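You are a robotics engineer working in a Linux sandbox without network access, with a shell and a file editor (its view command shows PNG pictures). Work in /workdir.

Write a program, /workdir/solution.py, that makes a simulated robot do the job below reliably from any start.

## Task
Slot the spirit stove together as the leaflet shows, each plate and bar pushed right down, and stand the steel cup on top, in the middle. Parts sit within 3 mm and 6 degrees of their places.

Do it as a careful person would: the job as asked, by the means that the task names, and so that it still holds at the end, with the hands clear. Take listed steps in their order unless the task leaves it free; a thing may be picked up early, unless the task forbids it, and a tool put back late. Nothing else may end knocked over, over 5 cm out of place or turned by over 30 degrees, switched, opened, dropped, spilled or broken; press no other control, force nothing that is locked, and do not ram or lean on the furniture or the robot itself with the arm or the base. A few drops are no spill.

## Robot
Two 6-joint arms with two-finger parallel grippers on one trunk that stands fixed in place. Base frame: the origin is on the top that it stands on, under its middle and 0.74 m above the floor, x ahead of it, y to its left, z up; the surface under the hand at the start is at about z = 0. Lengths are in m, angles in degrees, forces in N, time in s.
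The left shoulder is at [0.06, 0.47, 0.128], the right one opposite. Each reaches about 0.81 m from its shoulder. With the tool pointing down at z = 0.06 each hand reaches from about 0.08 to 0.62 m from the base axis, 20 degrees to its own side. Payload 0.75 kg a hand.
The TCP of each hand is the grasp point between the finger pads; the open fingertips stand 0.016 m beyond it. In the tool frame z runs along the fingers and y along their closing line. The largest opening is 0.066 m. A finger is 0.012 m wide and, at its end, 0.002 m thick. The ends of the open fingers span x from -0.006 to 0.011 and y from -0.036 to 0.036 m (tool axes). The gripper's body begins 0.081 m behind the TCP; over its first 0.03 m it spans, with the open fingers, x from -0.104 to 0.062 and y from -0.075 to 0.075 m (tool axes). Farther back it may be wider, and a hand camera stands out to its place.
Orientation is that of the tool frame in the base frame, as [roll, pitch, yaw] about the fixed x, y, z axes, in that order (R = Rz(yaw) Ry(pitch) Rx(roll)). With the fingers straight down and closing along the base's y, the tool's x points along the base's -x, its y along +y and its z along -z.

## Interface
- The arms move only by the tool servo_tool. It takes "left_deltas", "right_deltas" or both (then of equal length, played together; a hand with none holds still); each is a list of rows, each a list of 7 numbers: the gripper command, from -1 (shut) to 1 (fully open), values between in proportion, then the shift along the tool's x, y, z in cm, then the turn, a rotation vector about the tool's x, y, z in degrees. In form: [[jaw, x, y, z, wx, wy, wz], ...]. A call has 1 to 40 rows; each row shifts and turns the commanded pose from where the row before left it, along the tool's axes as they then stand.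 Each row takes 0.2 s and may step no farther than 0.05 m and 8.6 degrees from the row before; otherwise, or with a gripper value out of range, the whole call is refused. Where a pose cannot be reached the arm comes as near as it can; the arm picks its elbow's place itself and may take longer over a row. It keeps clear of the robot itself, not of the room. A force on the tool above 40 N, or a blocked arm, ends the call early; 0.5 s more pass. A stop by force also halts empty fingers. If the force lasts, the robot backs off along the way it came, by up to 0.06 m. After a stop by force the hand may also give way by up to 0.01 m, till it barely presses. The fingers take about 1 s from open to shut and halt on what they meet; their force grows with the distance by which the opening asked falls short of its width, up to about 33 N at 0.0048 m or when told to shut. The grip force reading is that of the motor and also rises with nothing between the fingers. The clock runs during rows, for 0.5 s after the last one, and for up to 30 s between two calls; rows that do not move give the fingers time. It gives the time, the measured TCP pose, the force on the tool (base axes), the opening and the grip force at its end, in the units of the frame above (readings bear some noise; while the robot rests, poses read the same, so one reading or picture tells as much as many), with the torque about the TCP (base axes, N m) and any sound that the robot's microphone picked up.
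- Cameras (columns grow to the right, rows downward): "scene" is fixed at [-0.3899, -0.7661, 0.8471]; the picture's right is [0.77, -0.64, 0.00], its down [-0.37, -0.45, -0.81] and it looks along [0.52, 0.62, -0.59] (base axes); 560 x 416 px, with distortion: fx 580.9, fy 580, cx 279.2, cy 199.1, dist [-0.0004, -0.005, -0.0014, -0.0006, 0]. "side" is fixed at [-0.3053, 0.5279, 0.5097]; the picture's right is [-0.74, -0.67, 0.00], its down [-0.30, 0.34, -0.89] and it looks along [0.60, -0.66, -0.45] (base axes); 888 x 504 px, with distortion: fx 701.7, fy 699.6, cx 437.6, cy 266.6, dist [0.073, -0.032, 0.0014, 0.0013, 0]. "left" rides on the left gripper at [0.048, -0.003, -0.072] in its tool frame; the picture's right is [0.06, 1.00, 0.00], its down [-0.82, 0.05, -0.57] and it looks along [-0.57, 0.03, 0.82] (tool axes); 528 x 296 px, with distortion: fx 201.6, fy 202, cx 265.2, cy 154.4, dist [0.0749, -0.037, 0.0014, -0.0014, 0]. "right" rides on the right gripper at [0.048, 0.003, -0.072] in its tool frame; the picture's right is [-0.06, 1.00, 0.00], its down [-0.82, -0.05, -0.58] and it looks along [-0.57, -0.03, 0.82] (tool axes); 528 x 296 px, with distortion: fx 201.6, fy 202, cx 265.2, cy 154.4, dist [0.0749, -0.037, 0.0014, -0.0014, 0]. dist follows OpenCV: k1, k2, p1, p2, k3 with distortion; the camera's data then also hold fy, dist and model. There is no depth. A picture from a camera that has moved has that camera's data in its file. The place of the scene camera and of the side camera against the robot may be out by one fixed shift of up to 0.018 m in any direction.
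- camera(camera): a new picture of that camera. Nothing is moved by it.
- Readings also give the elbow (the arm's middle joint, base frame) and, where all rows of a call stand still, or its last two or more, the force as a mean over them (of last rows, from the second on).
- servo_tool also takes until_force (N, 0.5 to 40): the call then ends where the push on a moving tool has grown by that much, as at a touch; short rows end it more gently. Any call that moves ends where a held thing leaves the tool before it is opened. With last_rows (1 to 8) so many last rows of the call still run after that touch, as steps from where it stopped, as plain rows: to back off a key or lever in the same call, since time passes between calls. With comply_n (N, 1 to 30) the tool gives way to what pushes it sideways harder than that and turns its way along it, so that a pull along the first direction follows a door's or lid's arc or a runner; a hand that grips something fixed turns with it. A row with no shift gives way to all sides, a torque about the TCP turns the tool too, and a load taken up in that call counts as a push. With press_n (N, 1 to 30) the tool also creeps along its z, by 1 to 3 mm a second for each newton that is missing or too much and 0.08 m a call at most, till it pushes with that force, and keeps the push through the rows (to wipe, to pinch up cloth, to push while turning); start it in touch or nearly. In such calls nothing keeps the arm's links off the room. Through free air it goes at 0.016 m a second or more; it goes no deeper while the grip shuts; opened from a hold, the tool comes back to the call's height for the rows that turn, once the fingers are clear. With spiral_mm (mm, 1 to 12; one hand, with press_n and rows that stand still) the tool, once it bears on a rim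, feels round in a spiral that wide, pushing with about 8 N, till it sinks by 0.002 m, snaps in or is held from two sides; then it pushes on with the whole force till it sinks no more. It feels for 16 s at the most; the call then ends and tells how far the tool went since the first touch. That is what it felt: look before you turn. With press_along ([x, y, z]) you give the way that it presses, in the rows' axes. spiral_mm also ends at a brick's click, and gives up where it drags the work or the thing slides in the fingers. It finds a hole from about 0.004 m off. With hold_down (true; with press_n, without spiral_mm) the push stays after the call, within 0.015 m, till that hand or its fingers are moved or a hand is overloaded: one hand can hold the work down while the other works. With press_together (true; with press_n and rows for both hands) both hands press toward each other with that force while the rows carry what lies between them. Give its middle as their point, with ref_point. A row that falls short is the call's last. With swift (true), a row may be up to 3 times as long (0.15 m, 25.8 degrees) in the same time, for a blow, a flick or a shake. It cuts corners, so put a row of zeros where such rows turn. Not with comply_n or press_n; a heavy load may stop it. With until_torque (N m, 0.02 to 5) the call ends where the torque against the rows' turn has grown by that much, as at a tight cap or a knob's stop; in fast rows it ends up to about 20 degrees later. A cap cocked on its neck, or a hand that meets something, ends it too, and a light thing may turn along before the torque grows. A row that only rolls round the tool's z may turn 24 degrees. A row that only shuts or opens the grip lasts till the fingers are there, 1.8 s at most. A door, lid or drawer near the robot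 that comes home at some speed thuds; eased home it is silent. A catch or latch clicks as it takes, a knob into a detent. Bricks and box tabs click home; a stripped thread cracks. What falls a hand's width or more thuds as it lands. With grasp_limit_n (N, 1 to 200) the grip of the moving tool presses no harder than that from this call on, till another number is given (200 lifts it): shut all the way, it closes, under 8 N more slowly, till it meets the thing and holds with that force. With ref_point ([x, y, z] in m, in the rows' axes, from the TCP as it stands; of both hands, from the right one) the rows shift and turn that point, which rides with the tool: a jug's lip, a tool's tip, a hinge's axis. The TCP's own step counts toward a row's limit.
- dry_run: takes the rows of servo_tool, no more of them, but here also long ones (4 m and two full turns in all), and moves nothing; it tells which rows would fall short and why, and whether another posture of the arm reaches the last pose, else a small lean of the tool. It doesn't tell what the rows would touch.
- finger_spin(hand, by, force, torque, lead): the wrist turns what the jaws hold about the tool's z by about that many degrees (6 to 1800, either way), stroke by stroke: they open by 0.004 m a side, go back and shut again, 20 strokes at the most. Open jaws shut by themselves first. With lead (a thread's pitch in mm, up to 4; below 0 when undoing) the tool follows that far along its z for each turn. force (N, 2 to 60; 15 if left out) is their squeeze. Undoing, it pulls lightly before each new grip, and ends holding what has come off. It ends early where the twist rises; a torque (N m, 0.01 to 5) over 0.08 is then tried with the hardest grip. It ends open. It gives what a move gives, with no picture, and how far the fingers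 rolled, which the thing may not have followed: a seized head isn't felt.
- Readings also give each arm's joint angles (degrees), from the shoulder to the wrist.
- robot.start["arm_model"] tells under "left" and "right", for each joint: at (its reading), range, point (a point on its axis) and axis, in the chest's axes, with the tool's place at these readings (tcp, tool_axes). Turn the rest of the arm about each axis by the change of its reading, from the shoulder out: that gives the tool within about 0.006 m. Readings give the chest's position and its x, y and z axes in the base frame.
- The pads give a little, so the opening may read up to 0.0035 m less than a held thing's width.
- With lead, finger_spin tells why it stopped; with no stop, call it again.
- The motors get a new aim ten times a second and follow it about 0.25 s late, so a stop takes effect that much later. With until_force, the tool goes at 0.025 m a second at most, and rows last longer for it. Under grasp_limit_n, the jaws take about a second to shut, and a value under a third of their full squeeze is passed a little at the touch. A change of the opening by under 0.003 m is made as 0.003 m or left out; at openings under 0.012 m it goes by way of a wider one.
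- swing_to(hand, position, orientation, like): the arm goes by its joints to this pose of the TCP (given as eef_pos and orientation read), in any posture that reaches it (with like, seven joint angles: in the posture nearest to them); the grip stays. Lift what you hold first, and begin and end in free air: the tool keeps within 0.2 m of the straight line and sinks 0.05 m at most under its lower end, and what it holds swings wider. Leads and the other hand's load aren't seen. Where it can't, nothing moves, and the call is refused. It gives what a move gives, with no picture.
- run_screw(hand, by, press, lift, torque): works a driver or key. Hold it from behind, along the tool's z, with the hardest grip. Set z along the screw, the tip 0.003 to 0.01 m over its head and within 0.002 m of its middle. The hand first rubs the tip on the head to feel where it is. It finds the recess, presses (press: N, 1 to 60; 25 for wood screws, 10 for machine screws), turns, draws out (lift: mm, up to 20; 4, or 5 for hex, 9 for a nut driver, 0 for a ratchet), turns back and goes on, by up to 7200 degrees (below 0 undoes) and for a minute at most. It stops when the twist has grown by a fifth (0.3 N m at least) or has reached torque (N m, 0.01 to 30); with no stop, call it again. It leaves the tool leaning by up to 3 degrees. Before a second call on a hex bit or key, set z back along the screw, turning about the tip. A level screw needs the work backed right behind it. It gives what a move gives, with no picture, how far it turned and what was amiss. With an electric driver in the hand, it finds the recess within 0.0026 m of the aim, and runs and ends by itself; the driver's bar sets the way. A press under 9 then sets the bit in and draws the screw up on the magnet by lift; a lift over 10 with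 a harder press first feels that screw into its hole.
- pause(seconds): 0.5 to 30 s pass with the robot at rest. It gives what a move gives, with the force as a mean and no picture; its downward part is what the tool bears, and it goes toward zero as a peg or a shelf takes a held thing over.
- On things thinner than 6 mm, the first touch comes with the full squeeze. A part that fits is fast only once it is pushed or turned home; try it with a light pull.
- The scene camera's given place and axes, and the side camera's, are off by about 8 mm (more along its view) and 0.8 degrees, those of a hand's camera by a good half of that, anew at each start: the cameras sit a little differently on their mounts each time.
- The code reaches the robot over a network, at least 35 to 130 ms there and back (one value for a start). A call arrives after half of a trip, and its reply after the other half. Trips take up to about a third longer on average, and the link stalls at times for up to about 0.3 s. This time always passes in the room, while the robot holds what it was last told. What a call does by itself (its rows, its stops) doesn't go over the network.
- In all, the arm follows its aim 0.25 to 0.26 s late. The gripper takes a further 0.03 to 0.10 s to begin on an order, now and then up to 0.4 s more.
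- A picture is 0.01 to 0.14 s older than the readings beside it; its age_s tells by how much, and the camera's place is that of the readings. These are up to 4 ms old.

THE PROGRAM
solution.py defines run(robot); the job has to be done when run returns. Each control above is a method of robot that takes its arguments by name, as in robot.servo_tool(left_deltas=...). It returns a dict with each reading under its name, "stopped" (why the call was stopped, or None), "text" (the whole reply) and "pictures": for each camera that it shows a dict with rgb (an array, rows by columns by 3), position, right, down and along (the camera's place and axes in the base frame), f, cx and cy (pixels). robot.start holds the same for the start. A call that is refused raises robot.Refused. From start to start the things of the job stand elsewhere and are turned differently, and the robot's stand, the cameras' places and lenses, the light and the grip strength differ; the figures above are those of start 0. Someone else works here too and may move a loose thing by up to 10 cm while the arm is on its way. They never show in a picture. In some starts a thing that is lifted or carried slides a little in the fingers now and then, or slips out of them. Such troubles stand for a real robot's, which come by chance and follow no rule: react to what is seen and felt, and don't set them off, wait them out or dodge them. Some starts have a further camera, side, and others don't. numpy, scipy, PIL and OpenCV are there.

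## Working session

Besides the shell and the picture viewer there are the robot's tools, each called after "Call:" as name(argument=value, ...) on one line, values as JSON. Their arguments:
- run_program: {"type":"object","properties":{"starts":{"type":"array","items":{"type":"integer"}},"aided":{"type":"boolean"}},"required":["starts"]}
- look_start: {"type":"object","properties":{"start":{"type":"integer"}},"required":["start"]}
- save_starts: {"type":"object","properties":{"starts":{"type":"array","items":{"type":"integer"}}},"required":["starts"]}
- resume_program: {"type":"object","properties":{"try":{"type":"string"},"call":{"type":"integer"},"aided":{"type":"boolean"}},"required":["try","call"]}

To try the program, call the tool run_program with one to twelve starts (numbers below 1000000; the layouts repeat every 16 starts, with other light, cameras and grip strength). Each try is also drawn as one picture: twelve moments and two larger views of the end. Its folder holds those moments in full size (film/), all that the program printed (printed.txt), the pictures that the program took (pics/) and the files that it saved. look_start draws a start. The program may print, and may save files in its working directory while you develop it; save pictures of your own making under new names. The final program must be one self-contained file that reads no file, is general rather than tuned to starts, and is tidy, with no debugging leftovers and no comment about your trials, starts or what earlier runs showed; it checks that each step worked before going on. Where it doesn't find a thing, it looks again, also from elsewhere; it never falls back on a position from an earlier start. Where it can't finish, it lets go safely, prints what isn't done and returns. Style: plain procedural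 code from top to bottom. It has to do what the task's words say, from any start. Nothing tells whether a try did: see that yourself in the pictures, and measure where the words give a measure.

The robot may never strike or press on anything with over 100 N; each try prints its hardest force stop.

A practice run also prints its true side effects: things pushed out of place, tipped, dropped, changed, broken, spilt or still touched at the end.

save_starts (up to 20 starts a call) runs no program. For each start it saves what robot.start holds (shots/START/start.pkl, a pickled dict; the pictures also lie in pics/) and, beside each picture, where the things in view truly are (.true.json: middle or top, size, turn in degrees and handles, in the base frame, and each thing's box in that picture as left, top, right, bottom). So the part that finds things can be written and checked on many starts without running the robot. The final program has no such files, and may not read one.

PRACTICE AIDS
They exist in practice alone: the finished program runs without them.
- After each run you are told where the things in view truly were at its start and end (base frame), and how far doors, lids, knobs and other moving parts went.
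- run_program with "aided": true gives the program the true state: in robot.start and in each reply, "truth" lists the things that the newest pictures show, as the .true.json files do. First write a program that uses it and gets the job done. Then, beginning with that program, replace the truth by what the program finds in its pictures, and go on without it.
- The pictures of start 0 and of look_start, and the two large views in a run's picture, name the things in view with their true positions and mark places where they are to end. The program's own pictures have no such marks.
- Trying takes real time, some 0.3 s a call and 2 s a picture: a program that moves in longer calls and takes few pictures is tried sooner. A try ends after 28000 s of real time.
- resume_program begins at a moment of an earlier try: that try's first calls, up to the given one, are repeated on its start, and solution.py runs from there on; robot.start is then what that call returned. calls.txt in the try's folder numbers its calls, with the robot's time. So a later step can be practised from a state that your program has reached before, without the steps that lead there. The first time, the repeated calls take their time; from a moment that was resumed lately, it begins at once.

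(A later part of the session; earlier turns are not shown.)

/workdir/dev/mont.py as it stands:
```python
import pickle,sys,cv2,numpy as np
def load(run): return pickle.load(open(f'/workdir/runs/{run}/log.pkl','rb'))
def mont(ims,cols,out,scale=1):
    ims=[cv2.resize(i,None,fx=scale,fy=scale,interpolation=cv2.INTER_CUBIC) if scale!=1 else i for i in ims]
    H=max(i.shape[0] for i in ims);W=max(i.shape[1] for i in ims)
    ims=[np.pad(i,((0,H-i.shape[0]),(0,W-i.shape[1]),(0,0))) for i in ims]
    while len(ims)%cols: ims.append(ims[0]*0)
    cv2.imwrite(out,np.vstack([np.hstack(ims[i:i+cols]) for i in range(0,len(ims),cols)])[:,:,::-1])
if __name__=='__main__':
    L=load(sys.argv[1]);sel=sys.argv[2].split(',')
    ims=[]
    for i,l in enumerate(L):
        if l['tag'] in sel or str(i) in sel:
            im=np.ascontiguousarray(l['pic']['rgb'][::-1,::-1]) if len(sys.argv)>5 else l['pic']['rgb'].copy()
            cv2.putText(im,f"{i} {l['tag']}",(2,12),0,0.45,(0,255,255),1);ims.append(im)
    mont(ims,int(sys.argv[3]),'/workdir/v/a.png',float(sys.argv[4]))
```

```bash
cd /workdir && cat src/d_motion.py src/e_plan.py
```

```text
# ---------------------------------------------------------------- keeping clear

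def hand_balls(opening):
    """Balls (x, y, z, radius) that fill a gripper, in the tool frame; the fingers' come first."""
    balls = [(x, s * (opening / 2 + y), z, r) for s in (-1, 1)
             for x, y, z, r in ((4, 1, 11, 5), (3, 4, 0, 9), (2, 9, -18, 15), (0, 15, -42, 22), (0, 15, -66, 25))]
    balls += [(x, y, -102, 25) for x in (-82, -40, 0, 40) for y in (-53, -18, 18, 53)]
    balls += [(x, y, -135, 32) for x in (-76, -25, 25) for y in (-30, 30)]
    return np.array(balls + [(48, 0, -78, 16), (0, 0, -170, 42), (0, 0, -205, 42)], float)


def arm_balls(hand, q, opening, load=None):
    """Balls that fill the gripper, its load (name and pose in the gripper) and the arm's links."""
    frames = arm_frames(hand, q + ARMS[hand]['error'][:6])
    balls = hand_balls(opening)
    if load:
        x, y, z = THINGS[load[0]]['shape']['size']
        points = moved(load[1], grid(np.linspace(-x, x, 7), (-y, y), (0, z / 2, z)))
        balls = np.r_[balls, np.c_[points, np.zeros(len(points))]]
    balls[:, :3] = moved(frames[5], balls[:, :3])
    links = np.r_[np.linspace(frames[3, :3, 3], frames[2, :3, 3], 7), np.linspace(frames[2, :3, 3], frames[1, :3, 3], 5)]
    return np.r_[balls, np.c_[links, np.full(len(links), 42)]]


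def load_of(hand):
    return next(((name, THINGS[name]['pose']) for name in carried_by(hand + ' gripper')), None)


def surroundings(ignore=()):
    """Boxes to keep clear of: the things, the table, the robot's post, and the room behind and beside the job."""
    boxes = [(pose(z=-100), (2000, 2000, 100)), (pose(x=-50), (100, 50, 130)), (pose(x=-125), (150, 30, 800))]
    places = []
    for name, thing in THINGS.items():
        if thing['shape'] and known(name) and not str(thing['on']).endswith('gripper'):
            T, (x, y, z) = where(name), thing['shape']['size']
            places.append(T[:2, 3])
            if name not in ignore:
                boxes.append((T @ pose(z=z / 2), (x, y, z / 2)))
    if known('cup') and THINGS['cup']['on'] is None and 'cup' not in ignore:
        boxes.append((pose(*where('cup')[:2, 3], 40, STATE['handle'].argmax() * 3 * DEG) @ pose(x=46), (14, 4, 25)))
    if places:
        STATE['extent'] = np.maximum(STATE['extent'], np.max([(x, y, -y) for x, y in places], axis=0))
    far, left, right = STATE['extent']
    boxes.append((pose(far + 25, pitch=20 * DEG) @ pose(x=100), (100, 2000, 290)))
    boxes += [(pose(400, y), (200, 150, 170)) for y in (left + 280, -right - 280)]
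    return np.array([inv(T) for T, _ in boxes]), np.array([half for _, half in boxes], float)


def gap_to_boxes(balls, boxes):
    back, half = boxes
    local = balls[:, :3] @ back[:, :3, :3].transpose(0, 2, 1) + back[:, None, :3, 3]
    return (norm(np.maximum(np.abs(local) - half[:, None], 0), axis=2) - balls[:, 3]).min()


def gap_between(balls, others):
    return (norm(balls[:, None, :3] - others[:, :3], axis=2) - balls[:, 3:] - others[:, 3]).min()


def present_balls(hand):
    return arm_balls(hand, STATE['joints'][hand], ARMS[hand]['width'], load_of(hand))


def in_range(q):
    return bool(np.all(q > LEAST) and np.all(q < MOST))


# ---------------------------------------------------------------- moving

PLAY = np.array([0.06, 0.55, 0.25, 0.12, 0.15, 0.08]) * DEG
PARKED = {hand: np.array([s * -10, -32, 108, 0, 95, 0]) * DEG for hand, s in (('left', 1), ('right', -1))}


class Setback(Exception):
    """A step did not work out and has to be planned anew."""


def play_rows(hand, rows, **options):
    """Sends rows to one hand. A call that ends early is a setback."""
    for i in range(0, len(rows), 40):
        part = [[ARMS[hand]['opening'] / 33 - 1] + [float(v) for v in row] for row in rows[i:i + 40]]
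        reply = note(STATE['robot'].servo_tool(**{hand + '_deltas': part}, **options))
        if reply['stopped']:
            ARMS[hand]['way'] = np.zeros(6)
            raise Setback(f"the {hand} arm stopped early ({reply['stopped']})")


def follow(hand, path, take_up=True):
    """Leads the arm from where it is through these joint readings. A joint that turns round
    first gets the extra that its friction swallows."""
    arm, q = ARMS[hand], STATE['joints'][hand]
    T = arm_frames(hand, q + PLAY * arm['way'])[-1]
    turned_at, rows = q, []
    for q in path:
        decided = take_up & (np.abs(q - turned_at) > 0.6 * PLAY)
        arm['way'] = np.where(decided, np.sign(q - turned_at), arm['way'])
        turned_at = np.where(decided, q, turned_at)
        step = twist_of(inv(T) @ arm_frames(hand, q + PLAY * arm['way'])[-1])
        count = int(max(norm(step[:3]) / (8.3 * DEG), norm(step[3:]) / 45)) + 1
        for k in range(count):
            shift = displaced(step * k / count)[:3, :3].T @ step[3:]
            rows.append(np.r_[shift / 10, step[:3] / DEG] / count)
        T = T @ displaced(step)
    play_rows(hand, rows)


def steer(hand, goal, pace=12, take_up=True):
    """Moves the gripper straight to a true pose, by so many mm a row."""
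    start = where(hand + ' gripper')
    step = twist_of(inv(start) @ goal)
    count = int(norm(step[3:]) / pace) + 1
    path = [readings_for(hand, start @ displaced(step * (k + 1) / count)) for k in range(count)]
    if not all(np.all(q > LEAST - 6 * DEG) and np.all(q < MOST + 4 * DEG) for q in path):
        raise Setback(f'the {hand} arm does not reach')
    follow(hand, path, take_up)


def set_jaws(hand, opening):
    ARMS[hand]['opening'] = opening
    play_rows(hand, [np.zeros(6)])


def raised(T, height):
    return pose(z=height) @ T


def lifted_posture(hand, q, angle):
    """The posture with the upper arm swung back by an angle and the tool turned as before."""
    T = arm_frames(hand, q)[-1]
    wrist = arm_frames(hand, q - np.eye(6)[1] * angle)[3, :3, 3]
    T[:3, 3] = wrist + T[:3, 2] * ARMS[hand]['lengths'][2]
    return np.clip(arm_joints(hand, T), LEAST, MOST)


def route(hand, goal):
    """A smooth way through the air to these joint readings, or None if there is none."""
    start = STATE['joints'][hand]
    boxes, other = surroundings(), present_balls(OTHER[hand])
    opening, load = max(ARMS[hand]['opening'], ARMS[hand]['width']), load_of(hand)

    def gap(q):
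        balls = arm_balls(hand, q, opening, load)
        return min(gap_to_boxes(balls, boxes), gap_between(balls, other) - 10)

    ends = gap(start), gap(goal)
    for first, last, *via in ((0, 0), (0, 8), (8, 8), (0, 16), (16, 16), (26, 26), (16, 16, PARKED[hand])):
        stops = [start, lifted_posture(hand, start, first * DEG), *via, lifted_posture(hand, goal, last * DEG), goal]
        fine = np.concatenate([np.linspace(a, b, 30) for a, b in zip(stops, stops[1:])])
        tools = np.array([arm_frames(hand, q)[-1] for q in fine])
        shifts = norm(np.diff(tools[:, :3, 3], axis=0), axis=1)
        turns = norm(np.diff(tools[:, :3, :3], axis=0), axis=(1, 2)) / np.sqrt(2)
        rows = np.r_[0, np.cumsum(np.maximum(shifts / 36, turns / (7.8 * DEG)) + 1e-6)]
        count = int(rows[-1]) + 3
        ease = np.cumsum(np.minimum(np.minimum(np.arange(count) + 1, count - np.arange(count)), 3))
        path = np.array([np.interp(ease / ease[-1] * rows[-1], rows, joint) for joint in fine.T]).T
        at = np.array([arm_frames(hand, q)[-1, :3, 3] for q in path])
        needed = np.minimum(22, np.minimum(ends[0] + 0.2 * norm(at - tools[0, :3, 3], axis=1),
                                           ends[1] + 0.2 * norm(at - tools[-1, :3, 3], axis=1)) - 3)
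        if all(gap(q) >= need for q, need in zip(path, needed)):
            return path
    return None


def travel(hand, goal):
    """Goes through the air to these joint readings; the other arm makes room if it must."""
    path = route(hand, goal)
    if path is None or gap_between(arm_balls(hand, goal, 66, load_of(hand)), present_balls(OTHER[hand])) < 15:
        away = route(OTHER[hand], PARKED[OTHER[hand]])
        if away is not None:
            follow(OTHER[hand], away)
        path = route(hand, goal)
    if path is None:
        raise Setback(f'no free way for the {hand} arm')
    follow(hand, path)


def park(hand):
    if np.abs(STATE['joints'][hand] - PARKED[hand]).max() > 5 * DEG:
        travel(hand, PARKED[hand])


def look(hand):
    """Lets the arms come to rest and takes a picture with this hand's camera."""
    robot = STATE['robot']
    note(robot.pause(seconds=0.5))
    shot = make_shot(hand, robot.camera(camera=hand)['pictures'][hand])
    age_belief(shot['joints'])
    return shot


def camera_pose(hand, target, azimuth, steepness, distance):
    """The gripper pose that puts the target in the free part of its camera's picture."""
    ray = pose(yaw=azimuth, pitch=steepness)[:3, 0]
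    T = pose(*(target - distance * ray), azimuth, steepness + 110 * DEG)
    return T @ pose(*-THINGS[hand + ' camera']['pose'][:3, 3])


def strain(q):
    """The cost of a posture: a straight arm and joints near their ends position badly."""
    _, _, elbow, forearm, wrist, roll = np.abs(q) / DEG
    return (max(50 - elbow, 0) / 12 + max(30 - wrist, 0) / 12 + max(wrist - 108, 0) / 10
            + max(forearm - 50, 0) / 50 + max(roll - 145, 0) / 15 + roll / 400)


def go_and_watch(hand, target, along=None, steepness=35, shun=()):
    """Brings the camera to where it sees the target well: aslant to the direction along,
    and from another side than the azimuths in shun. Gives the azimuth."""
    boxes, other, views = surroundings(), present_balls(OTHER[hand]), []
    for azimuth, steep, distance in grid(np.arange(0, 360, 12) * DEG, (25, 35, 45, 55, 70), (190, 230, 280, 340)):
        q = readings_for(hand, camera_pose(hand, target, azimuth, steep * DEG, distance))
        if in_range(q):
            slant = 0 if along is None else np.arcsin(abs(np.sin(azimuth - along))) / DEG - 42
            views.append((distance / 90 + abs(steep - steepness) / 25 + (slant / 28) ** 2 + strain(q)
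                          + norm(q - STATE['joints'][hand]) / 4 + sum(3 * (np.cos(azimuth - a) > 0.88) for a in shun), azimuth, q))
    for _, azimuth, q in sorted(views, key=lambda view: view[0]):
        balls = arm_balls(hand, q, 66)
        if gap_to_boxes(balls, boxes) > 25 and gap_between(balls, other) > 45 and route(hand, q) is not None:
            ARMS[hand]['opening'] = 66
            travel(hand, q)
            return azimuth
    raise Setback(f'the {hand} camera finds no place to look from')


# ---------------------------------------------------------------- planning grips

PINCH = np.array([4, 0, 15.5])
ENTRY = {'burner': 7, 'flame ring': 8, 'first side plate': 16, 'second side plate': 16, 'vent plate': 76,
         'door plate': 76, 'long bar': 14, 'short bar': 26, 'cup': 0}
RESTS_ON = {'flame ring': ('burner',)}


def is_round(name):
    return THINGS[name]['shape']['turns'] > 2


def opening_for(name):
    return 66 if name in ('burner', 'flame ring') else 26


def alike(name, T):
    """All poses in which the thing looks as it does in T."""
    turns = THINGS[name]['shape']['turns']
    return [T @ pose(yaw=2 * np.pi * k / turns) for k in range(turns)]


def grips(name):
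    """(cost, gripper pose in the thing's frame) for the ways to hold it."""
    half, _, height = THINGS[name]['shape']['size']
    if name == 'cup':
        spots = [(0, y, 50) for y in (-31.2, 31.2)]
    elif is_round(name):
        spots = [(0, 0, 16 if name == 'burner' else 5)]
    elif height > 30:
        spots = [(s * x, 0, 57) for x in (0, 20, 35, 52) if x < half - 20 for s in (-1, 1)[:1 + (x > 0)]]
    else:
        spots = [(s * x, 0, 12.5) for x in (19, 30, 40) for s in (-1, 1)]
    tilts = (0, 15, 28, 40) if is_round(name) else (0, -12, 12, -22, 22, -32, 32)
    return [(abs(x) / 50 + (tilt / 25) ** 2,
             pose(x, y, z + abs(tilt) / 15, pitch=(180 - tilt) * DEG) @ pose(*-PINCH)) for x, y, z in spots for tilt in tilts]


def effort(hand, name, T, rise, boxes):
    """The cost of having the gripper at T and that much above it; infinite if it cannot be."""
    low, high = (arm_joints(hand, at) - ARMS[hand]['error'][:6] for at in (T, raised(T, rise)))
    if not (in_range(low) and in_range(high)) or np.abs(high - low).max() > 60 * DEG:
        return np.inf
    if gap_to_boxes(arm_balls(hand, low, opening_for(name)), boxes) < 1:
        return np.inf
    return max(strain(low), strain(high))


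def best_pose(hand, name, poses, grip, rise, boxes):
    """(cost, pose) for the one of a thing's like poses that suits the grip best."""
    return min(((effort(hand, name, T @ grip, rise, boxes), T) for T in poses), key=lambda entry: entry[0])


def pick_up_poses(name, grip):
    poses = alike(name, where(name))
    if name == 'cup':
        handle = pose(yaw=STATE['handle'].argmax() * 3 * DEG)[:3, 0]
        poses = [T for T in poses if (T[:3, :3] @ moved(grip, PINCH)) @ handle < 18]
    return poses


def room_for_two(giving, taking):
    """Whether two grippers in these poses keep apart."""
    a, b = hand_balls(10), hand_balls(26)
    a[:, :3], b[:, :3] = moved(giving, a[:, :3]), moved(taking, b[:, :3])
    return gap_between(a, b) > 14


def plan(name, seat):
    """The cheapest way to bring a thing to its seat: who takes it, how, and who sets it down."""
    boxes = surroundings((name,) + RESTS_ON.get(name, ()))
    takes, sets = [], []
    for hand in HANDS:
        for number, (cost, grip) in enumerate(grips(name)):
            take, start = best_pose(hand, name, pick_up_poses(name, grip), grip, 50, boxes)
            put, _ = best_pose(hand, name, alike(name, seat), grip, ENTRY[name] + 35, boxes)
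            takes += [(cost / 2 + take, hand, number, grip, start)] * int(take < np.inf)
            sets += [(cost / 2 + put, hand, number, grip)] * int(put < np.inf)
    ways = []
    for take, taker, number, grip, start in takes:
        for put, setter, next_number, next_grip in sets:
            way = dict(taker=taker, grip=grip, start=start, setter=setter)
            if (taker, number) == (setter, next_number):
                ways.append(dict(way, cost=take + put))
            elif taker != setter:
                ways.append(dict(way, cost=take + put + 4, next_grip=next_grip if is_round(name) else pose(yaw=np.pi) @ next_grip))
    for way in sorted(ways, key=lambda way: way['cost']):
        if 'next_grip' not in way or is_round(name) or room_for_two(way['grip'], way['next_grip']):
            return way
    return dict(cost=np.inf)


def meeting_place(giver, name, next_grip):
    """Joint readings for the giver at which the other hand can take the plate from it."""
    taker, held, boxes, options = OTHER[giver], THINGS[name]['pose'], surroundings(), []
    for x, y, z in grid((240, 300, 360), (-80, 0, 80), (170, 220)):
        for yaw in np.arange(0, 360, 15) * DEG:
            T = pose(x, y, z - THINGS[name]['shape']['size'][2], yaw)
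            give = readings_for(giver, T @ inv(held))
            take, wait = (readings_for(taker, T @ next_grip @ pose(z=-back)) for back in (0, 70))
            if all(in_range(q) for q in (give, take, wait)) and np.abs(take - wait).max() < 60 * DEG:
                options.append((strain(give) + strain(take) + strain(wait) + norm(give - STATE['joints'][giver]) / 5, give, take))
    for _, give, take in sorted(options, key=lambda option: option[0]):
        a, b = arm_balls(giver, give, 10, (name, held)), arm_balls(taker, take, 26)
        if min(gap_to_boxes(a, boxes), gap_to_boxes(b, boxes)) > 25 and gap_between(arm_balls(giver, give, 10), b) > 8:
            return give
    raise Setback(f'the hands find no place to pass the {name}')


def free_spot(hand, name, grip):
    """A clear place on the table for the thing, as near to both arms as can be."""
    boxes, spots = surroundings((name,)), []
    for x, y, _ in grid(range(140, 440, 20), range(-300, 301, 20), 0):
        if gap_to_boxes(np.array([[x, y, 0, 32]]), (boxes[0][1:], boxes[1][1:])) > 28:
            spots.append((max(norm(arm['shoulder'][:2] - (x, y)) for arm in ARMS.values()), pose(x, y)))
    for _, spot in sorted(spots, key=lambda entry: entry[0]):
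        if best_pose(hand, name, alike(name, spot), grip, 50, boxes)[0] < np.inf:
            return spot
    raise Setback(f'no room to put the {name} down')
```

```bash
cd /workdir && cat src/f_job.py; cat dev/t1.py
```

```text
# ---------------------------------------------------------------- looking round

LOOSE = ('pan', 'first rack', 'second rack', 'burner', 'flame ring', 'cup')
IN_HAND = spread(np.array([1.2, 1, 0.3]), np.array([0.7, 0.5, 0.7]))
SLIPPED = spread(np.array([1.5, 3, 1]), np.array([3, 1, 3]))


def survey(names, sideways=230):
    """Photographs the table from above with both hands and finds these things."""
    shots = []
    for hand, y in (('left', sideways), ('right', 80 - sideways)):
        if load_of(hand):
            continue
        park(OTHER[hand])
        ARMS[hand]['opening'] = 66
        for x, tilt in ((170, -6), (270, 0), (340, 6)):
            travel(hand, readings_for(hand, pose(x, y, 300, pitch=(180 - tilt) * DEG)))
            shots.append(look(hand))
            find_fingers(shots[-1])
    missing = [name for name in names if not detect(shots, name)]
    for shot in shots:
        age_belief(shot['joints'])
        for name in names:
            if name not in missing:
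                measure(shot, name, PUSHED)
    return missing


def find(names):
    for sideways in (230, 330, 130):
        names = survey(names, sideways)
        if not names:
            return
    raise Setback('cannot find the ' + ', '.join(names))


def check_place(shot, name):
    """Measures a thing that stands on the table. If it is gone, looks for it and gives False."""
    if measure(shot, name, PUSHED) or measure(shot, name, PUSHED * 6):
        return True
    if not detect([shot], name):
        find([name])
    return False


# ---------------------------------------------------------------- taking and passing

def offset(name, goal):
    """How far the thing's corners are from a pose: the most sideways, and the least and most in height."""
    x, y, z = THINGS[name]['shape']['size'] * (0.7, 0.7, 1) if is_round(name) else THINGS[name]['shape']['size']
    corners = grid((-x, x), (-y, y), (0, z))
    miss = moved(where(name), corners) - moved(goal, corners)
    return norm(miss[:, :2], axis=1).max(), miss[:, 2].min(), miss[:, 2].max()


def close_in(hand, goal, way_in, distances):
    """Brings the open gripper to a pose along a direction, stopping at these distances to correct."""
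    free = None
    for distance in distances:
        steer(hand, pose(*-way_in * distance) @ goal, 8)
        free = ARMS[hand]['push'] if free is None else free
        if ARMS[hand]['push'] > max(free, 5) + 14:
            raise Setback(f'the {hand} fingers met something')
    for _ in range(3):
        miss = twist_of(inv(goal) @ where(hand + ' gripper'))
        if norm(miss[3:5]) < 0.8 and abs(miss[5]) < 1.2 and norm(miss[:3]) < 0.6 * DEG:
            break
        steer(hand, goal)


def holds(hand, name):
    thickness = {'burner': 56, 'flame ring': 51, 'cup': 2.5}.get(name, 3)
    return max(thickness - 4, 0.6) < ARMS[hand]['width'] < thickness + 2.5


def grasp(hand, name):
    """Shuts the jaws on a thing, which they bring into their middle plane."""
    set_jaws(hand, 0)
    if not holds(hand, name):
        width = ARMS[hand]['width']
        set_jaws(hand, opening_for(name))
        raise Setback(f'the jaws shut to {width:.0f} mm on the {name}')
    held = inv(where(hand + ' gripper')) @ where(name)
    if name != 'cup':
        held = pose(y=-moved(held, moved(inv(held), PINCH) * (1, 0, 1))[1]) @ held
    assign(name, hand + ' gripper', held, IN_HAND * (4 if is_round(name) else 1))


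def take(name, way):
    """Lifts a thing from the table or its rack. False if it is no longer where the plan has it."""
    hand, grip = way['taker'], way['grip']
    base = THINGS[name]['on'] or name
    turn = pose(yaw=twist_of(inv(where(name)) @ way['start'])[2])
    if not is_round(name):
        turn = np.round(turn)
    THINGS[name]['pose'] = THINGS[name]['pose'] @ turn
    ARMS[hand]['opening'] = 66
    planned = where(name)
    travel(hand, readings_for(hand, raised(planned @ grip, 50) @ pose(z=-25)))
    shot = look(hand)
    if not check_place(shot, base) or norm(where(name)[:3, 3] - planned[:3, 3]) > 20:
        return False
    if name == 'cup':
        find_handle(shot)
    ARMS[hand]['opening'] = opening_for(name)
    above = THINGS[name]['shape']['size'][2] - moved(grip, PINCH)[2]
    steer(hand, raised(where(name) @ grip, above + 22))
    if not measure(look(hand), base, PUSHED):
        return False
    close_in(hand, where(name) @ grip, np.array([0, 0, -1]), (above + 12, above + 4, above / 2, 0))
    grasp(hand, name)
    start = where(hand + ' gripper')
    for height in (5, 14, 55):
        steer(hand, raised(start, height), 8)
    if base != name:
        loosen(base, PUSHED)
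    return True


def middle_of(name):
    return moved(where(name), THINGS[name]['shape']['size'] * (0, 0, 0.5))


def direction_of(name):
    T = where(name)
    return None if is_round(name) else np.arctan2(T[1, 0], T[0, 0])


def pass_over(name, way):
    """The other hand takes the plate in mid-air."""
    giver, taker, grip = way['taker'], way['setter'], way['next_grip']
    travel(giver, meeting_place(giver, name, grip))
    go_and_watch(taker, middle_of(name), direction_of(name))
    if not measure(look(taker), name, SLIPPED):
        raise Setback(f'the {name} is not seen in the {giver} hand')
    ARMS[taker]['opening'] = opening_for(name)
    travel(taker, readings_for(taker, where(name) @ grip @ pose(z=-70)))
    goal = where(name) @ grip
    close_in(taker, goal, goal[:3, 2], (45, 28, 12, 0))
    grasp(taker, name)
    set_jaws(giver, opening_for(name))
    start = where(giver + ' gripper')
    for back in (12, 30, 70):
        steer(giver, start @ pose(z=-back))


# ---------------------------------------------------------------- setting down

def gripper_for(name, T):
    return T @ inv(THINGS[name]['pose'])


def lower_until_pressed(hand, name, seat, force):
    """Lowers the held thing toward its seat until it bears with this force. Gives its height above the seat."""
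    arm, pushes, ahead = ARMS[hand], [ARMS[hand]['push']], 0
    while ahead < 13 and arm['push'] < np.median(pushes[-4:]) + force:
        height = where(name)[2, 3] - seat[2, 3]
        step = 9 if ahead < 1.5 and any(low + 10 < height < low + 34 for low in (0, 40)) and ENTRY[name] > 70 else 3.5
        if ahead < 1.5:
            pushes.append(arm['push'])
        steer(hand, gripper_for(name, raised(seat, height - step)), 5, take_up=ahead < 1.5)
        ahead = max(0, ahead + step - (height - (where(name)[2, 3] - seat[2, 3])) - 0.3)
    height = where(name)[2, 3] - seat[2, 3]
    steer(hand, raised(where(hand + ' gripper'), max(ahead - 1, 0)), take_up=False)
    return height


def watch(observer, name, base):
    """Measures the held thing and what it goes onto in one picture."""
    shot = look(observer)
    if base and not check_place(shot, base):
        return False
    return measure(shot, name, SLIPPED) or measure(shot, name, SLIPPED * 5)


def set_down(hand, name, base, place):
    """Puts the held thing into its place on the base (None: the table), pushes it home and lets go."""
    observer = OTHER[hand]
    entry = ENTRY[name] if base == 'pan' else 9 if base else 0
    ignore = (name,) + RESTS_ON.get(name, ())
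    cost, seat = best_pose(hand, name, alike(name, where(base) @ place), inv(THINGS[name]['pose']), entry + 35, surroundings(ignore))
    if cost == np.inf:
        raise Setback(f'the {hand} hand cannot set the {name} down')
    place = inv(where(base)) @ seat
    travel(hand, readings_for(hand, gripper_for(name, raised(seat, entry + 40))))
    steer(hand, gripper_for(name, raised(seat, entry + 24)))
    go_and_watch(observer, (middle_of(name) + seat[:3, 3]) / 2, direction_of(name))
    for attempt in range(4):
        for height in (14, 8, 5, 4, 3.5):
            if height != 8 and not watch(observer, name, base):
                raise Setback(f'the {name} is not seen over its place')
            seat = where(base) @ place
            if height < 5 and offset(name, seat)[0] < 0.9:
                break
            steer(hand, gripper_for(name, raised(seat, entry + height)))
        height = lower_until_pressed(hand, name, seat, 8 if is_round(name) else 15)
        watch(observer, name, base)
        aside, lowest, highest = offset(name, where(base) @ place)
        if lowest < 1.5 and aside < 2.8:
            break
        for height in (6, entry + 24):
            steer(hand, gripper_for(name, raised(where(base) @ place, max(lowest + 6, height))))
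    else:
        raise Setback(f'the {name} does not go in')
    set_jaws(hand, opening_for(name))
    assign(name, base, place, spread(0.8, 0.5))
    start = where(hand + ' gripper')
    for height in (6, 18, 60):
        steer(hand, raised(start, height), 10)
    shot = look(observer)
    if base:
        measure(shot, base, PUSHED)
    measure(shot, name, SHIFTED)
    THINGS[name]['seat'] = place


# ---------------------------------------------------------------- the job

def choose_seats(names, places):
    """Shares two like places on the pan between two plates, as suits the arms."""
    def cost(order):
        return sum(min(plan(name, where('pan') @ place)['cost'], 99) for name, place in zip(names, order))
    return dict(zip(names, min(places, places[::-1], key=cost)))


def fit_part(name, place):
    for _ in range(6):
        way = plan(name, where('pan') @ place)
        if way['cost'] == np.inf:
            raise Setback(f'no arm reaches the {name} and its place')
        if not take(name, way):
            continue
        if 'next_grip' in way and is_round(name):
            set_down(way['taker'], name, None, free_spot(way['taker'], name, inv(THINGS[name]['pose'])))
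            continue
        if 'next_grip' in way:
            pass_over(name, way)
        set_down(way['setter'], name, 'pan', place)
        return
    raise Setback(f'the {name} could not be brought to its place')


def run(robot):
    set_up(robot)
    STATE.update(handle=np.zeros(120), extent=np.array([445, 330, 300]))
    for hand in HANDS:
        find_fingers(make_shot(hand, robot.start['pictures'][hand]))
    find(LOOSE)
    fit_part('burner', pose(z=6))
    fit_part('flame ring', pose(z=36))
    for names, places in ((('first side plate', 'second side plate'), [pose(0, y, 6) for y in (-60, 60)]),
                          (('vent plate', 'door plate'), [pose(x, 0, 6, 90 * DEG) for x in (-50, 50)])):
        for name, place in choose_seats(names, places).items():
            fit_part(name, place)
    fit_part('long bar', pose(z=68, yaw=90 * DEG))
    fit_part('short bar', pose(z=68))
    fit_part('cup', pose(z=94))
    for hand in HANDS:
        park(hand)
import sys,pickle,time,numpy as np
for f in('a_geometry','b_belief','c_vision'): exec(open(f'/workdir/src/{f}.py').read())
from mont import *
np.set_printoptions(precision=2,suppress=True,linewidth=170)
class R: pass
_fit=fit_edges
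def fit_edges(*a,**k):
    o=_fit(*a,**k);LAST.append(o);return o
LAST=[]
def tru(truth,name):
    m={'pan':'stove pan','first rack':'plate rest','second rack':'plate rest','burner':'spirit burner','cup':'steel cup'}
    ts=[t for t in truth if t['name']==m.get(name,name)]
    if 'rack' in name: ts=sorted(ts,key=lambda t:t['centre'][1]*(-1 if name[0]=='f' else 1))
    t=ts[0];T=pose(t['centre'][0]*1000,t['centre'][1]*1000,0,t['yaw']*DEG)
    return T@pose(x=-14) if name=='cup' else T@pose(yaw=90*DEG)
if __name__=='__main__':
  for k in range(16):
    r=R();r.start=pickle.load(open(f'../shots/{k}/start.pkl','rb'));set_up(r);out=[]
    for h in HANDS:
        M=THINGS[h+' camera']['pose'];ok=find_fingers(make_shot(h,r.start['pictures'][h]))
        out+=[round(LAST[-1]['share'],2),twist_of(inv(M)@THINGS[h+' camera']['pose'])*([57.3]*3+[1]*3)]
    print(k,*out)
  print(ARMS)
  mont([(make_shot(h,r.start['pictures'][h])['free'][...,None]*0.6+0.4)*255*(r.start['pictures'][h]['rgb']/255)**0.5 for h in HANDS],2,'/workdir/v/a.png')
```

Call:
run_program(starts=[5])

```text
start 5: the program ran to its end; ended at 76 s after 59 calls; force stops 0; side effects: st burner is still touched; picture: runs/009_start5/film.png
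truly, at the start (base frame, m): stove pan middle [0.202, 0.011, 0.011], turned -83.0 degrees; side plate middle [0.239, 0.225, 0.05], turned 9.0 degrees; side plate middle [0.28, -0.262, 0.05], turned 1.0 degrees; door plate middle [0.279, -0.212, 0.05], turned 1.0 degrees; vent plate middle [0.231, 0.275, 0.05], turned 9.0 degrees; long pot bar middle [0.247, 0.176, 0.025], turned 9.0 degrees; short pot bar middle [0.278, -0.162, 0.025], turned 1.0 degrees; spirit burner middle [0.451, 0.179, 0.019], turned 166.0 degrees; flame ring middle [0.368, 0.072, 0.008], turned -159.0 degrees; steel cup middle [0.424, -0.179, 0.035], turned 65.0 degrees; plate rest middle [0.279, -0.212, 0.011], turned -89.0 degrees; plate rest middle [0.239, 0.225, 0.011], turned -81.0 degrees; stove leaflet middle [0.656, 0.093, 0.133], turned -90.0 degrees; penlight cell middle [0.265, -0.48, 0.012], turned -90.0 degrees; green flashlight middle [0.38, -0.535, 0.073], turned -81.0 degrees; penlight cell middle [0.265, -0.52, 0.012], turned -90.0 degrees
truly, at the end (base frame, m): stove pan middle [0.202, 0.011, 0.011], turned -83.0 degrees; side plate middle [0.239, 0.225, 0.05], turned 9.0 degrees; side plate middle [0.28, -0.262, 0.05], turned 1.0 degrees; door plate middle [0.279, -0.212, 0.05], turned 1.0 degrees; vent plate middle [0.231, 0.275, 0.05], turned 9.0 degrees; long pot bar middle [0.247, 0.176, 0.025], turned 9.0 degrees; short pot bar middle [0.278, -0.162, 0.025], turned 1.0 degrees; spirit burner middle [0.267, 0.436, 0.275], turned -30.0 degrees; flame ring middle [0.368, 0.072, 0.008], turned -159.0 degrees; steel cup middle [0.424, -0.179, 0.035], turned 65.0 degrees; plate rest middle [0.279, -0.212, 0.011], turned -89.0 degrees; plate rest middle [0.239,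 0.225, 0.011], turned -81.0 degrees; stove leaflet middle [0.656, 0.093, 0.133], turned -90.0 degrees; penlight cell middle [0.265, -0.48, 0.012], turned -90.0 degrees
 for x in a if isinstance(x,(str,float,int))]);return f(*a,**k)
                                                                                            ~^^^^^^^^
  File "solution.py", line 1285, in g
    o=f(*a,**k);s=show(o,*a,**k)
  File "solution.py", line 1194, in set_down
    raise Setback(f'the {name} is not seen over its place')
<run_path>.Setback: the burner is not seen over its place

 59   75.9 SETBACK the burner is not seen over its place
```

```bash
cd /workdir && cat runs/009_start5/log.txt | cut -c1-220; ls runs/009_start5 runs/009_start5/pics | head -60
```

```text
  0    0.0 > survey 230
  1    2.8   travel right q [ 10. -32. 108.   0.  95.   0.] at [ 271.  -432.7  287.6] err [ 0.4  0.3 -1.4]
  2    5.0   travel left q [-61.4 -14.9  92.3  -5.5 105.4 -62.7] at [170.7 229.3 298.7] err [ 0.7 -0.7 -1.3]
  5    7.7   travel left q [-48.8  -6.3  83.3   0.  102.9 -48.8] at [267.9 229.9 301.4] err [-2.1 -0.1  1.4]
  8   10.1   travel left q [-42.8   0.4  75.9   4.1  99.3 -42. ] at [339.8 230.4 298. ] err [-0.2  0.4 -2. ]
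 11   13.6   travel left q [-10. -32. 108.   0.  95.   0.] at [271.7 432.1 289.5] err [ 1.1 -0.7  0.4]
 12   16.4   travel right q [ 67.8  -1.   77.6   5.8 105.7  69.2] at [ 172.1 -151.6  298.2] err [ 2.1 -1.6 -1.8]
 15   19.0   travel right q [ 56.7   6.7  67.7  -0.  105.7  56.7] at [ 268.1 -149.3  301.2] err [-1.9  0.7  1.2]
 18   21.6   travel right q [ 51.   13.2  58.9  -4.8 104.1  49.7] at [ 340.2 -151.6  299.5] err [ 0.2 -1.6 -0.5]
 20   22.7     fit right/pan share 0.56 len 2504 tw [ 0.7  1.1  1.3 -1.1  2.9 -1.1]
 20   22.7     fit left/pan share 0.66 len 2220 tw [ 0.7  0.3 -1.1 -1.1 -6.6 -9. ]
 20   22.7     fit right/pan share 0.27 len 2581 tw [ -0.2  -1.3  -0.4 -10.2   1.6   1.8]
 20   22.7     fit left/pan share 0.29 len 2540 tw [ -1.    1.3   1.4  11.1   7.2 -10.4]
 20   22.7 detect pan True [206.8   2.3   7. ]
 20   22.7     fit left/first rack share 0.64 len 2160 tw [ 1.2  0.9  0.3  2.7  1.3 -2.3]
 20   22.7     fit right/first rack share 0.52 len 1267 tw [ 0.1 -0.1 -3.4 10.6  5.6  0.2]
 20   22.7     fit right/first rack share 0.43 len 2429 tw [-0.4  0.2  0.5 -3.7  0.8  2.1]
 20   22.7     fit right/first rack share 0.72 len 1168 tw [ 0.  -0.   2.5 -4.1  4.2  0.1]
 20   22.7 detect first rack True [245.3 231.3  12.4]
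 20   22.7     fit right/second rack share 0.58 len 2605 tw [ 0.4 -0.2  0.5  1.3 -0.2  2.7]
 20   22.7     fit right/second rack share 0.23 len 891 tw [ 0.1  0.1 -3.4  3.3 -3.3 -1. ]
 20   22.7     fit right/second rack share 0.34 len 899 tw [-0.   0.1  2.9 -4.3 -4.8 -0.1]
 20   22.7     fit right/second rack share 0.47 len 2106 tw [ 0.3 -0.2  0.2  1.8  0.3  1.8]
 20   22.7 detect second rack True [ 283.1 -216.1  179.9]
 20   22.7     fit left/burner share 0.75 len 483 tw [-0.3 -0.4  0.  -2.4 -0.6  2.7]
 20   22.7     fit left/burner share 0.69 len 394 tw [-0.1 -0.2  0.   1.1 -0.8  0.9]
 20   22.7     fit left/burner share 0.68 len 323 tw [ 0.  -0.1  0.   2.   0.6  0.2]
 20   22.7     fit right/burner share 0.62 len 497 tw [-0.1  0.1  0.   0.   3.6 -1.9]
 20   22.7 detect burner True [458.2 184.4   0. ]
 20   22.7     fit left/flame ring share 0.88 len 329 tw [-0.1 -0.1  0.  -0.   1.5 -0.3]
 20   22.7     fit right/flame ring share 0.69 len 343 tw [-0.2 -0.   0.   1.7  1.4 -1.5]
 20   22.7     fit right/flame ring share 0.68 len 262 tw [-0.  -0.   0.  -0.7  1.3 -0.1]
 20   22.7     fit left/flame ring share 0.90 len 165 tw [-0.  -0.   0.  -0.1  0.2  0. ]
 20   22.7 detect flame ring True [378.5  74.6   0. ]
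 20   22.7     fit right/cup share 0.57 len 390 tw [-0.2 -0.3  0.  -1.  -0.   0.5]
 20   22.7     fit right/cup share 0.62 len 310 tw [ 0.  -0.2 -0.  -2.9 -0.7  0.3]
 20   22.7     fit right/cup share 0.67 len 255 tw [ 0.1  0.5  0.   0.8 -2.6 -3. ]
 20   22.7     fit right/cup share 0.29 len 357 tw [ 0.  -0.1  0.   0.5  0.5 -0.1]
 20   22.7 detect cup True [ 419.  -197.6   -0. ]
 20   22.7     fit left/pan share 0.66 len 2244 tw [ 0.1 -0.3  4.   7.4  6.5 -1.1]
 20   22.7     fit left/first rack share 0.64 len 2156 tw [ 0.   0.1 -0.1 -0.8 -0.4  0.2]
 20   22.7     fit left/second rack share 0.79 len 677 tw [-0.  -0.   0.2 -1.  -0.5 -0.1]
 20   22.7     fit left/burner share 0.68 len 322 tw [ 0.  -0.   0.1  2.   2.1  0.1]
 20   22.7     fit left/flame ring share 0.80 len 139 tw [-0.  -0.  -0.   0.2 -0.3  0. ]
 20   22.7     fit left/cup share 0.00 len 0 tw [0. 0. 0. 0. 0. 0.]
 20   22.7     fit left/pan share 0.72 len 1043 tw [ 0.3 -0.1 -0.1  0.3 -0.8 -1.8]
 20   22.7     fit left/first rack share 0.72 len 1908 tw [-0.1  0.   0.2 -0.6  1.   0.4]
 20   22.7     fit left/second rack share 0.81 len 733 tw [0.  0.  0.2 0.4 0.3 0.1]
 20   22.7     fit left/burner share 0.69 len 396 tw [-0.  -0.   0.  -0.5 -0.4  0. ]
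 20   22.7     fit left/flame ring share 0.90 len 165 tw [-0.  -0.   0.  -0.2 -0.1  0. ]
 20   22.7     fit left/cup share 0.82 len 99 tw [-0.   0.  -0.1  3.7 -2.6 -0. ]
 20   22.7     fit left/pan share 0.00 len 0 tw [0. 0. 0. 0. 0. 0.]
 20   22.7     fit left/first rack share 0.00 len 0 tw [0. 0. 0. 0. 0. 0.]
 20   22.7     fit left/second rack share 0.00 len 0 tw [0. 0. 0. 0. 0. 0.]
 20   22.7     fit left/burner share 0.75 len 483 tw [-0.  -0.1  0.   0.   0.2  0.2]
 20   22.7     fit left/flame ring share 0.88 len 333 tw [-0.  -0.   0.  -0.  -0.1 -0.1]
 20   22.7     fit left/cup share 0.75 len 134 tw [ 0.   0.  -0.  -0.2  0.  -0.1]
 20   22.7     fit right/pan share 0.57 len 2506 tw [0.2 0.1 0.1 0.1 0.6 0.2]
 20   22.7     fit right/first rack share 0.72 len 1169 tw [ 0.1 -0.   0.  -0.5 -0.8  0.3]
 20   22.7     fit right/second rack share 0.57 len 1918 tw [ 0.1  0.  -0.2  0.2  1.9  1. ]
 20   22.7     fit right/burner share 0.00 len 0 tw [0. 0. 0. 0. 0. 0.]
 20   22.7     fit right/flame ring share 0.00 len 0 tw [0. 0. 0. 0. 0. 0.]
 20   22.7     fit right/cup share 0.60 len 263 tw [ 0.   0.  -0.   2.3  1.1 -0.2]
 20   22.7     fit right/pan share 0.57 len 928 tw [0.  0.  0.1 0.1 0.2 0.1]
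 20   22.7     fit right/first rack share 0.75 len 729 tw [ 0.1  0.  -0.   0.4 -0.4  0.4]
 20   22.7     fit right/second rack share 0.58 len 2606 tw [-0.  -0.   0.1 -0.5 -0.  -0.1]
 20   22.7     fit right/burner share 0.61 len 126 tw [ 0.  -0.   0.   1.5  0.7  0. ]
 20   22.7     fit right/flame ring share 0.68 len 262 tw [ 0.  -0.   0.   0.1 -0.3 -0. ]
 20   22.7     fit right/cup share 0.62 len 310 tw [ 0.  -0.  -0.  -1.8  0.5 -0. ]
 20   22.7     fit right/pan share 0.00 len 0 tw [0. 0. 0. 0. 0. 0.]
 20   22.7     fit right/first rack share 0.00 len 0 tw [0. 0. 0. 0. 0. 0.]
 20   22.7     fit right/second rack share 0.62 len 645 tw [ 0.  -0.  -0.   0.2  0.4  0.4]
 20   22.7     fit right/burner share 0.63 len 498 tw [-0.   0.   0.   0.5  0.2 -0.4]
 20   22.7     fit right/flame ring share 0.69 len 341 tw [ 0.  -0.   0.1  0.3 -0.6 -0.1]
 20   22.7     fit right/cup share 0.57 len 383 tw [-0.  -0.1 -0.  -0.6  0.5  0.1]
 20   22.7 plan burner cost 0.4 left left [ 0.  0. 16.]/0
 20   22.7 > take burner
 21   33.6   travel left q [-36.5  27.7  73.8  -0.2  79.5 139.3] at [449.3 176.5 105. ] err [ 0.2  1.5 -1.5]
 23   34.7     fit left/burner share 0.76 len 1231 tw [ 0.  -0.   2.6 -1.   0.7  0.9]
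 24   36.0     steer left z 75.6 err [ 0.3 -0.3  2.3] rot [ 0.1 -0.2  0. ] Fz 4.9 w 66.1
 26   37.0     fit left/burner share 0.74 len 1428 tw [-0.1  0.1 -0.5  0.2 -0.  -0.4]
 27   38.1     steer left z 65.6 err [-0.5 -1.4 -0.1] rot [-0.3  0.  -0.1] Fz 4.9 w 66.1
 28   39.0     steer left z 57.6 err [-0.   0.3 -0.6] rot [ 0.2  0.1 -0.3] Fz 4.6 w 66.1
 29   40.0     steer left z 42.6 err [ 0.2  0.3 -1.5] rot [ 0.  -0.1  0. ] Fz 4.4 w 66.1
 30   41.0     steer left z 31.6 err [-0.4 -0.3  1.8] rot [-0.3  0.   0. ] Fz 6.2 w 66.1
 31   41.7     steer left z 31.6 err [ 0.3  1.2 -2. ] rot [ 0.2  0.1 -0. ] Fz 2.6 w 66.1
 32   42.5     steer left z 31.6 err [-0.   0.6 -2.6] rot [ 0.2  0.2 -0. ] Fz 2.9 w 66.1
 33   43.2     steer left z 31.6 err [-1.2  0.3 -2.5] rot [ 0.3  0.3 -0.1] Fz -1.3 w 66.1
 34   44.8   jaws left 0 -> 54.5
 35   45.5     steer left z 34.1 err [-0.7  0.1 -2.9] rot [0.3 0.4 0.1] Fz -9.4 w 54.5
 36   46.5     steer left z 43.1 err [-0.2 -0.1 -3.1] rot [ 0.1  0.2 -0.4] Fz -8.5 w 54.5
 37   48.3     steer left z 84.1 err [-0.6  0.  -0.8] rot [-0.1 -0.   0. ] Fz -8.2 w 54.5
 37   48.3 > set_down left burner pan
 38   51.9   travel left q [-72.2  28.8  76.5  -0.5  75.3   6.8] at [207.6   1.7  88. ] err [ 4.2 -0.4  5.7]
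 39   52.9     steer left z 66.2 err [-0.8  0.1  2.7] rot [-0.  -0.3  0.3] Fz 4.3 w 54.5
 39   52.9 > go_and_watch right
 40   56.2   travel right q [ 73.7 -32.  132.1  -0.6  45.1   2.6] at [ 142.7 -182.1  196.9] err [-4.  -0.5  0.8]
 42   57.2     fit right/pan share 0.46 len 1742 tw [-0.3  0.1 -0.   2.7  1.3 -3.1]
 42   57.2     fit right/burner share 0.65 len 290 tw [-0.1  0.9 -0.  -2.2  1.5 -1.6]
 43   58.1     steer left z 56.8 err [-0.  -1.2  2.3] rot [-0.1  0.1 -0.2] Fz 4.0 w 54.5
 44   58.9     steer left z 50.8 err [ 0.2 -0.3  0.5] rot [-0.   0.   0.1] Fz 4.0 w 54.5
 46   59.9     fit right/pan share 0.47 len 1617 tw [ 0.1  0.   0.1 -0.3  0.2 -0.4]
 46   59.9     fit right/burner share 0.62 len 305 tw [ 1.3  1.6 -0.  -1.4  1.3 -1.3]
 47   60.9     steer left z 47.9 err [-1.  -0.3 -2.8] rot [ 0.3 -0.3 -0. ] Fz 2.6 w 54.5
 49   61.9     fit right/pan share 0.45 len 1585 tw [ 0.  -0.   0.1  0.2  0.4 -0.2]
 49   61.9     fit right/pan share 0.45 len 1585 tw [ 0.  -0.   0.1  0.2  0.4 -0.2]
 49   61.9     fit right/pan share 0.45 len 1585 tw [-0.1  0.   1.1 -1.1  6.8 -0.1]
 49   61.9     fit right/pan share 0.00 len 0 tw [0. 0. 0. 0. 0. 0.]
 49   61.9     fit right/pan share 0.18 len 1802 tw [-0.   0.   1.4  1.6 -6.5  0. ]
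 49   61.9 detect pan False 
 49   61.9 > survey 230
 50   66.6   travel left q [-10. -32. 108.   0.  95.   0.] at [276.4 432.7 289.1] err [ 1.4  2.3 -3.1]
 51   69.8   travel right q [ 67.4  -0.5  77.2   6.6 106.4  68.9] at [ 170.9 -149.   302.8] err [0.9 0.9 2.8]
 54   72.4   travel right q [ 56.4   7.1  67.2   1.  106.3  56.5] at [ 269.3 -150.4  298.6] err [-0.7 -0.4 -1.4]
 57   74.9   travel right q [ 50.6  13.6  58.4  -3.7 104.7  49.4] at [ 340.1 -149.   299.5] err [ 0.1  0.9 -0.4]
 59   75.9     fit right/pan share 0.54 len 2385 tw [ 0.3  0.2  1.1 -0.9 -0.5  0.6]
 59   75.9     fit right/pan share 0.14 len 1918 tw [-0.2 -0.  -8.3 -0.6  1.8 -1.4]
 59   75.9     fit right/pan share 0.24 len 2683 tw [  0.1  -0.2  -0.4 -10.4  -0.5   0.5]
 59   75.9     fit right/pan share 0.14 len 2568 tw [-0.3 -0.1  5.2 -2.  -2.5  0.8]
 59   75.9 detect pan True [204.1   7.2   7.1]
 59   75.9     fit right/pan share 0.53 len 2382 tw [ 0.1  0.2  0.3  0.3  0.  -0. ]
 59   75.9     fit right/pan share 0.58 len 1053 tw [-0.   0.  -0.4 -1.8  0.5 -0.2]
 59   75.9     fit right/pan share 0.00 len 0 tw [0. 0. 0. 0. 0. 0.]
 59   75.9 SETBACK the burner is not seen over its place
 59   75.9 Traceback (most recent call last):
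  File "solution.py", line 1313, in run
    try: _run(_Robot(robot))
         ~~~~^^^^^^^^^^^^^^^
  File "solution.py", line 1252, in run
    fit_part('burner', pose(z=6))
    ~~~~~~~~^^^^^^^^^^^^^^^^^^^^^
  File "solution.py", line 1241, in fit_part
    set_down(way['setter'], name, 'pan', place)
    ~~~~~~~~^^^^^^^^^^^^^^^^^^^^^^^^^^^^^^^^^^^
  File "solution.py", line 1284, in g
    if show is None: _say('>',name,*[x for x in a if isinstance(x,(str,float,int))]);return f(*a,**k)
                                                                                            ~^^^^^^^^
  File "solution.py", line 1285, in g
    o=f(*a,**k);s=show(o,*a,**k)
  File "solution.py", line 1194, in set_down
    raise Setback(f'the {name} is not seen over its place')
<run_path>.Setback: the burner is not seen over its place

 59   75.9 cal [('left', array([-0.6,  0.1, -0.3,  0.1, -0.7,  3.3,  0. ,  0. , -0.1, -0.9, -0.3,  0. ])), ('right', array([ 0.4, -0.7,  0.8, -1.1, -0.6,  0.3,  0. ,  0. , -0.1, -1.3,  0.9,  0. ]))] cpu 8.032908018999999
runs/009_start5:
calls.txt
film
film.png
log.txt
pics
printed.txt
rec.pkl
solution.py

runs/009_start5/pics:
000_left.json
000_left.png
000_right.json
000_right.png
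000_scene.json
000_scene.png
000_side.json
000_side.png
005_left.json
005_left.png
008_left.json
008_left.png
012_left.json
012_left.png
017_right.json
017_right.png
020_right.json
020_right.png
024_right.json
024_right.png
028_left.json
028_left.png
031_left.json
031_left.png
051_right.json
051_right.png
055_right.json
055_right.png
058_right.json
058_right.png
063_right.json
063_right.png
067_right.json
067_right.png
070_right.json
070_right.png
```

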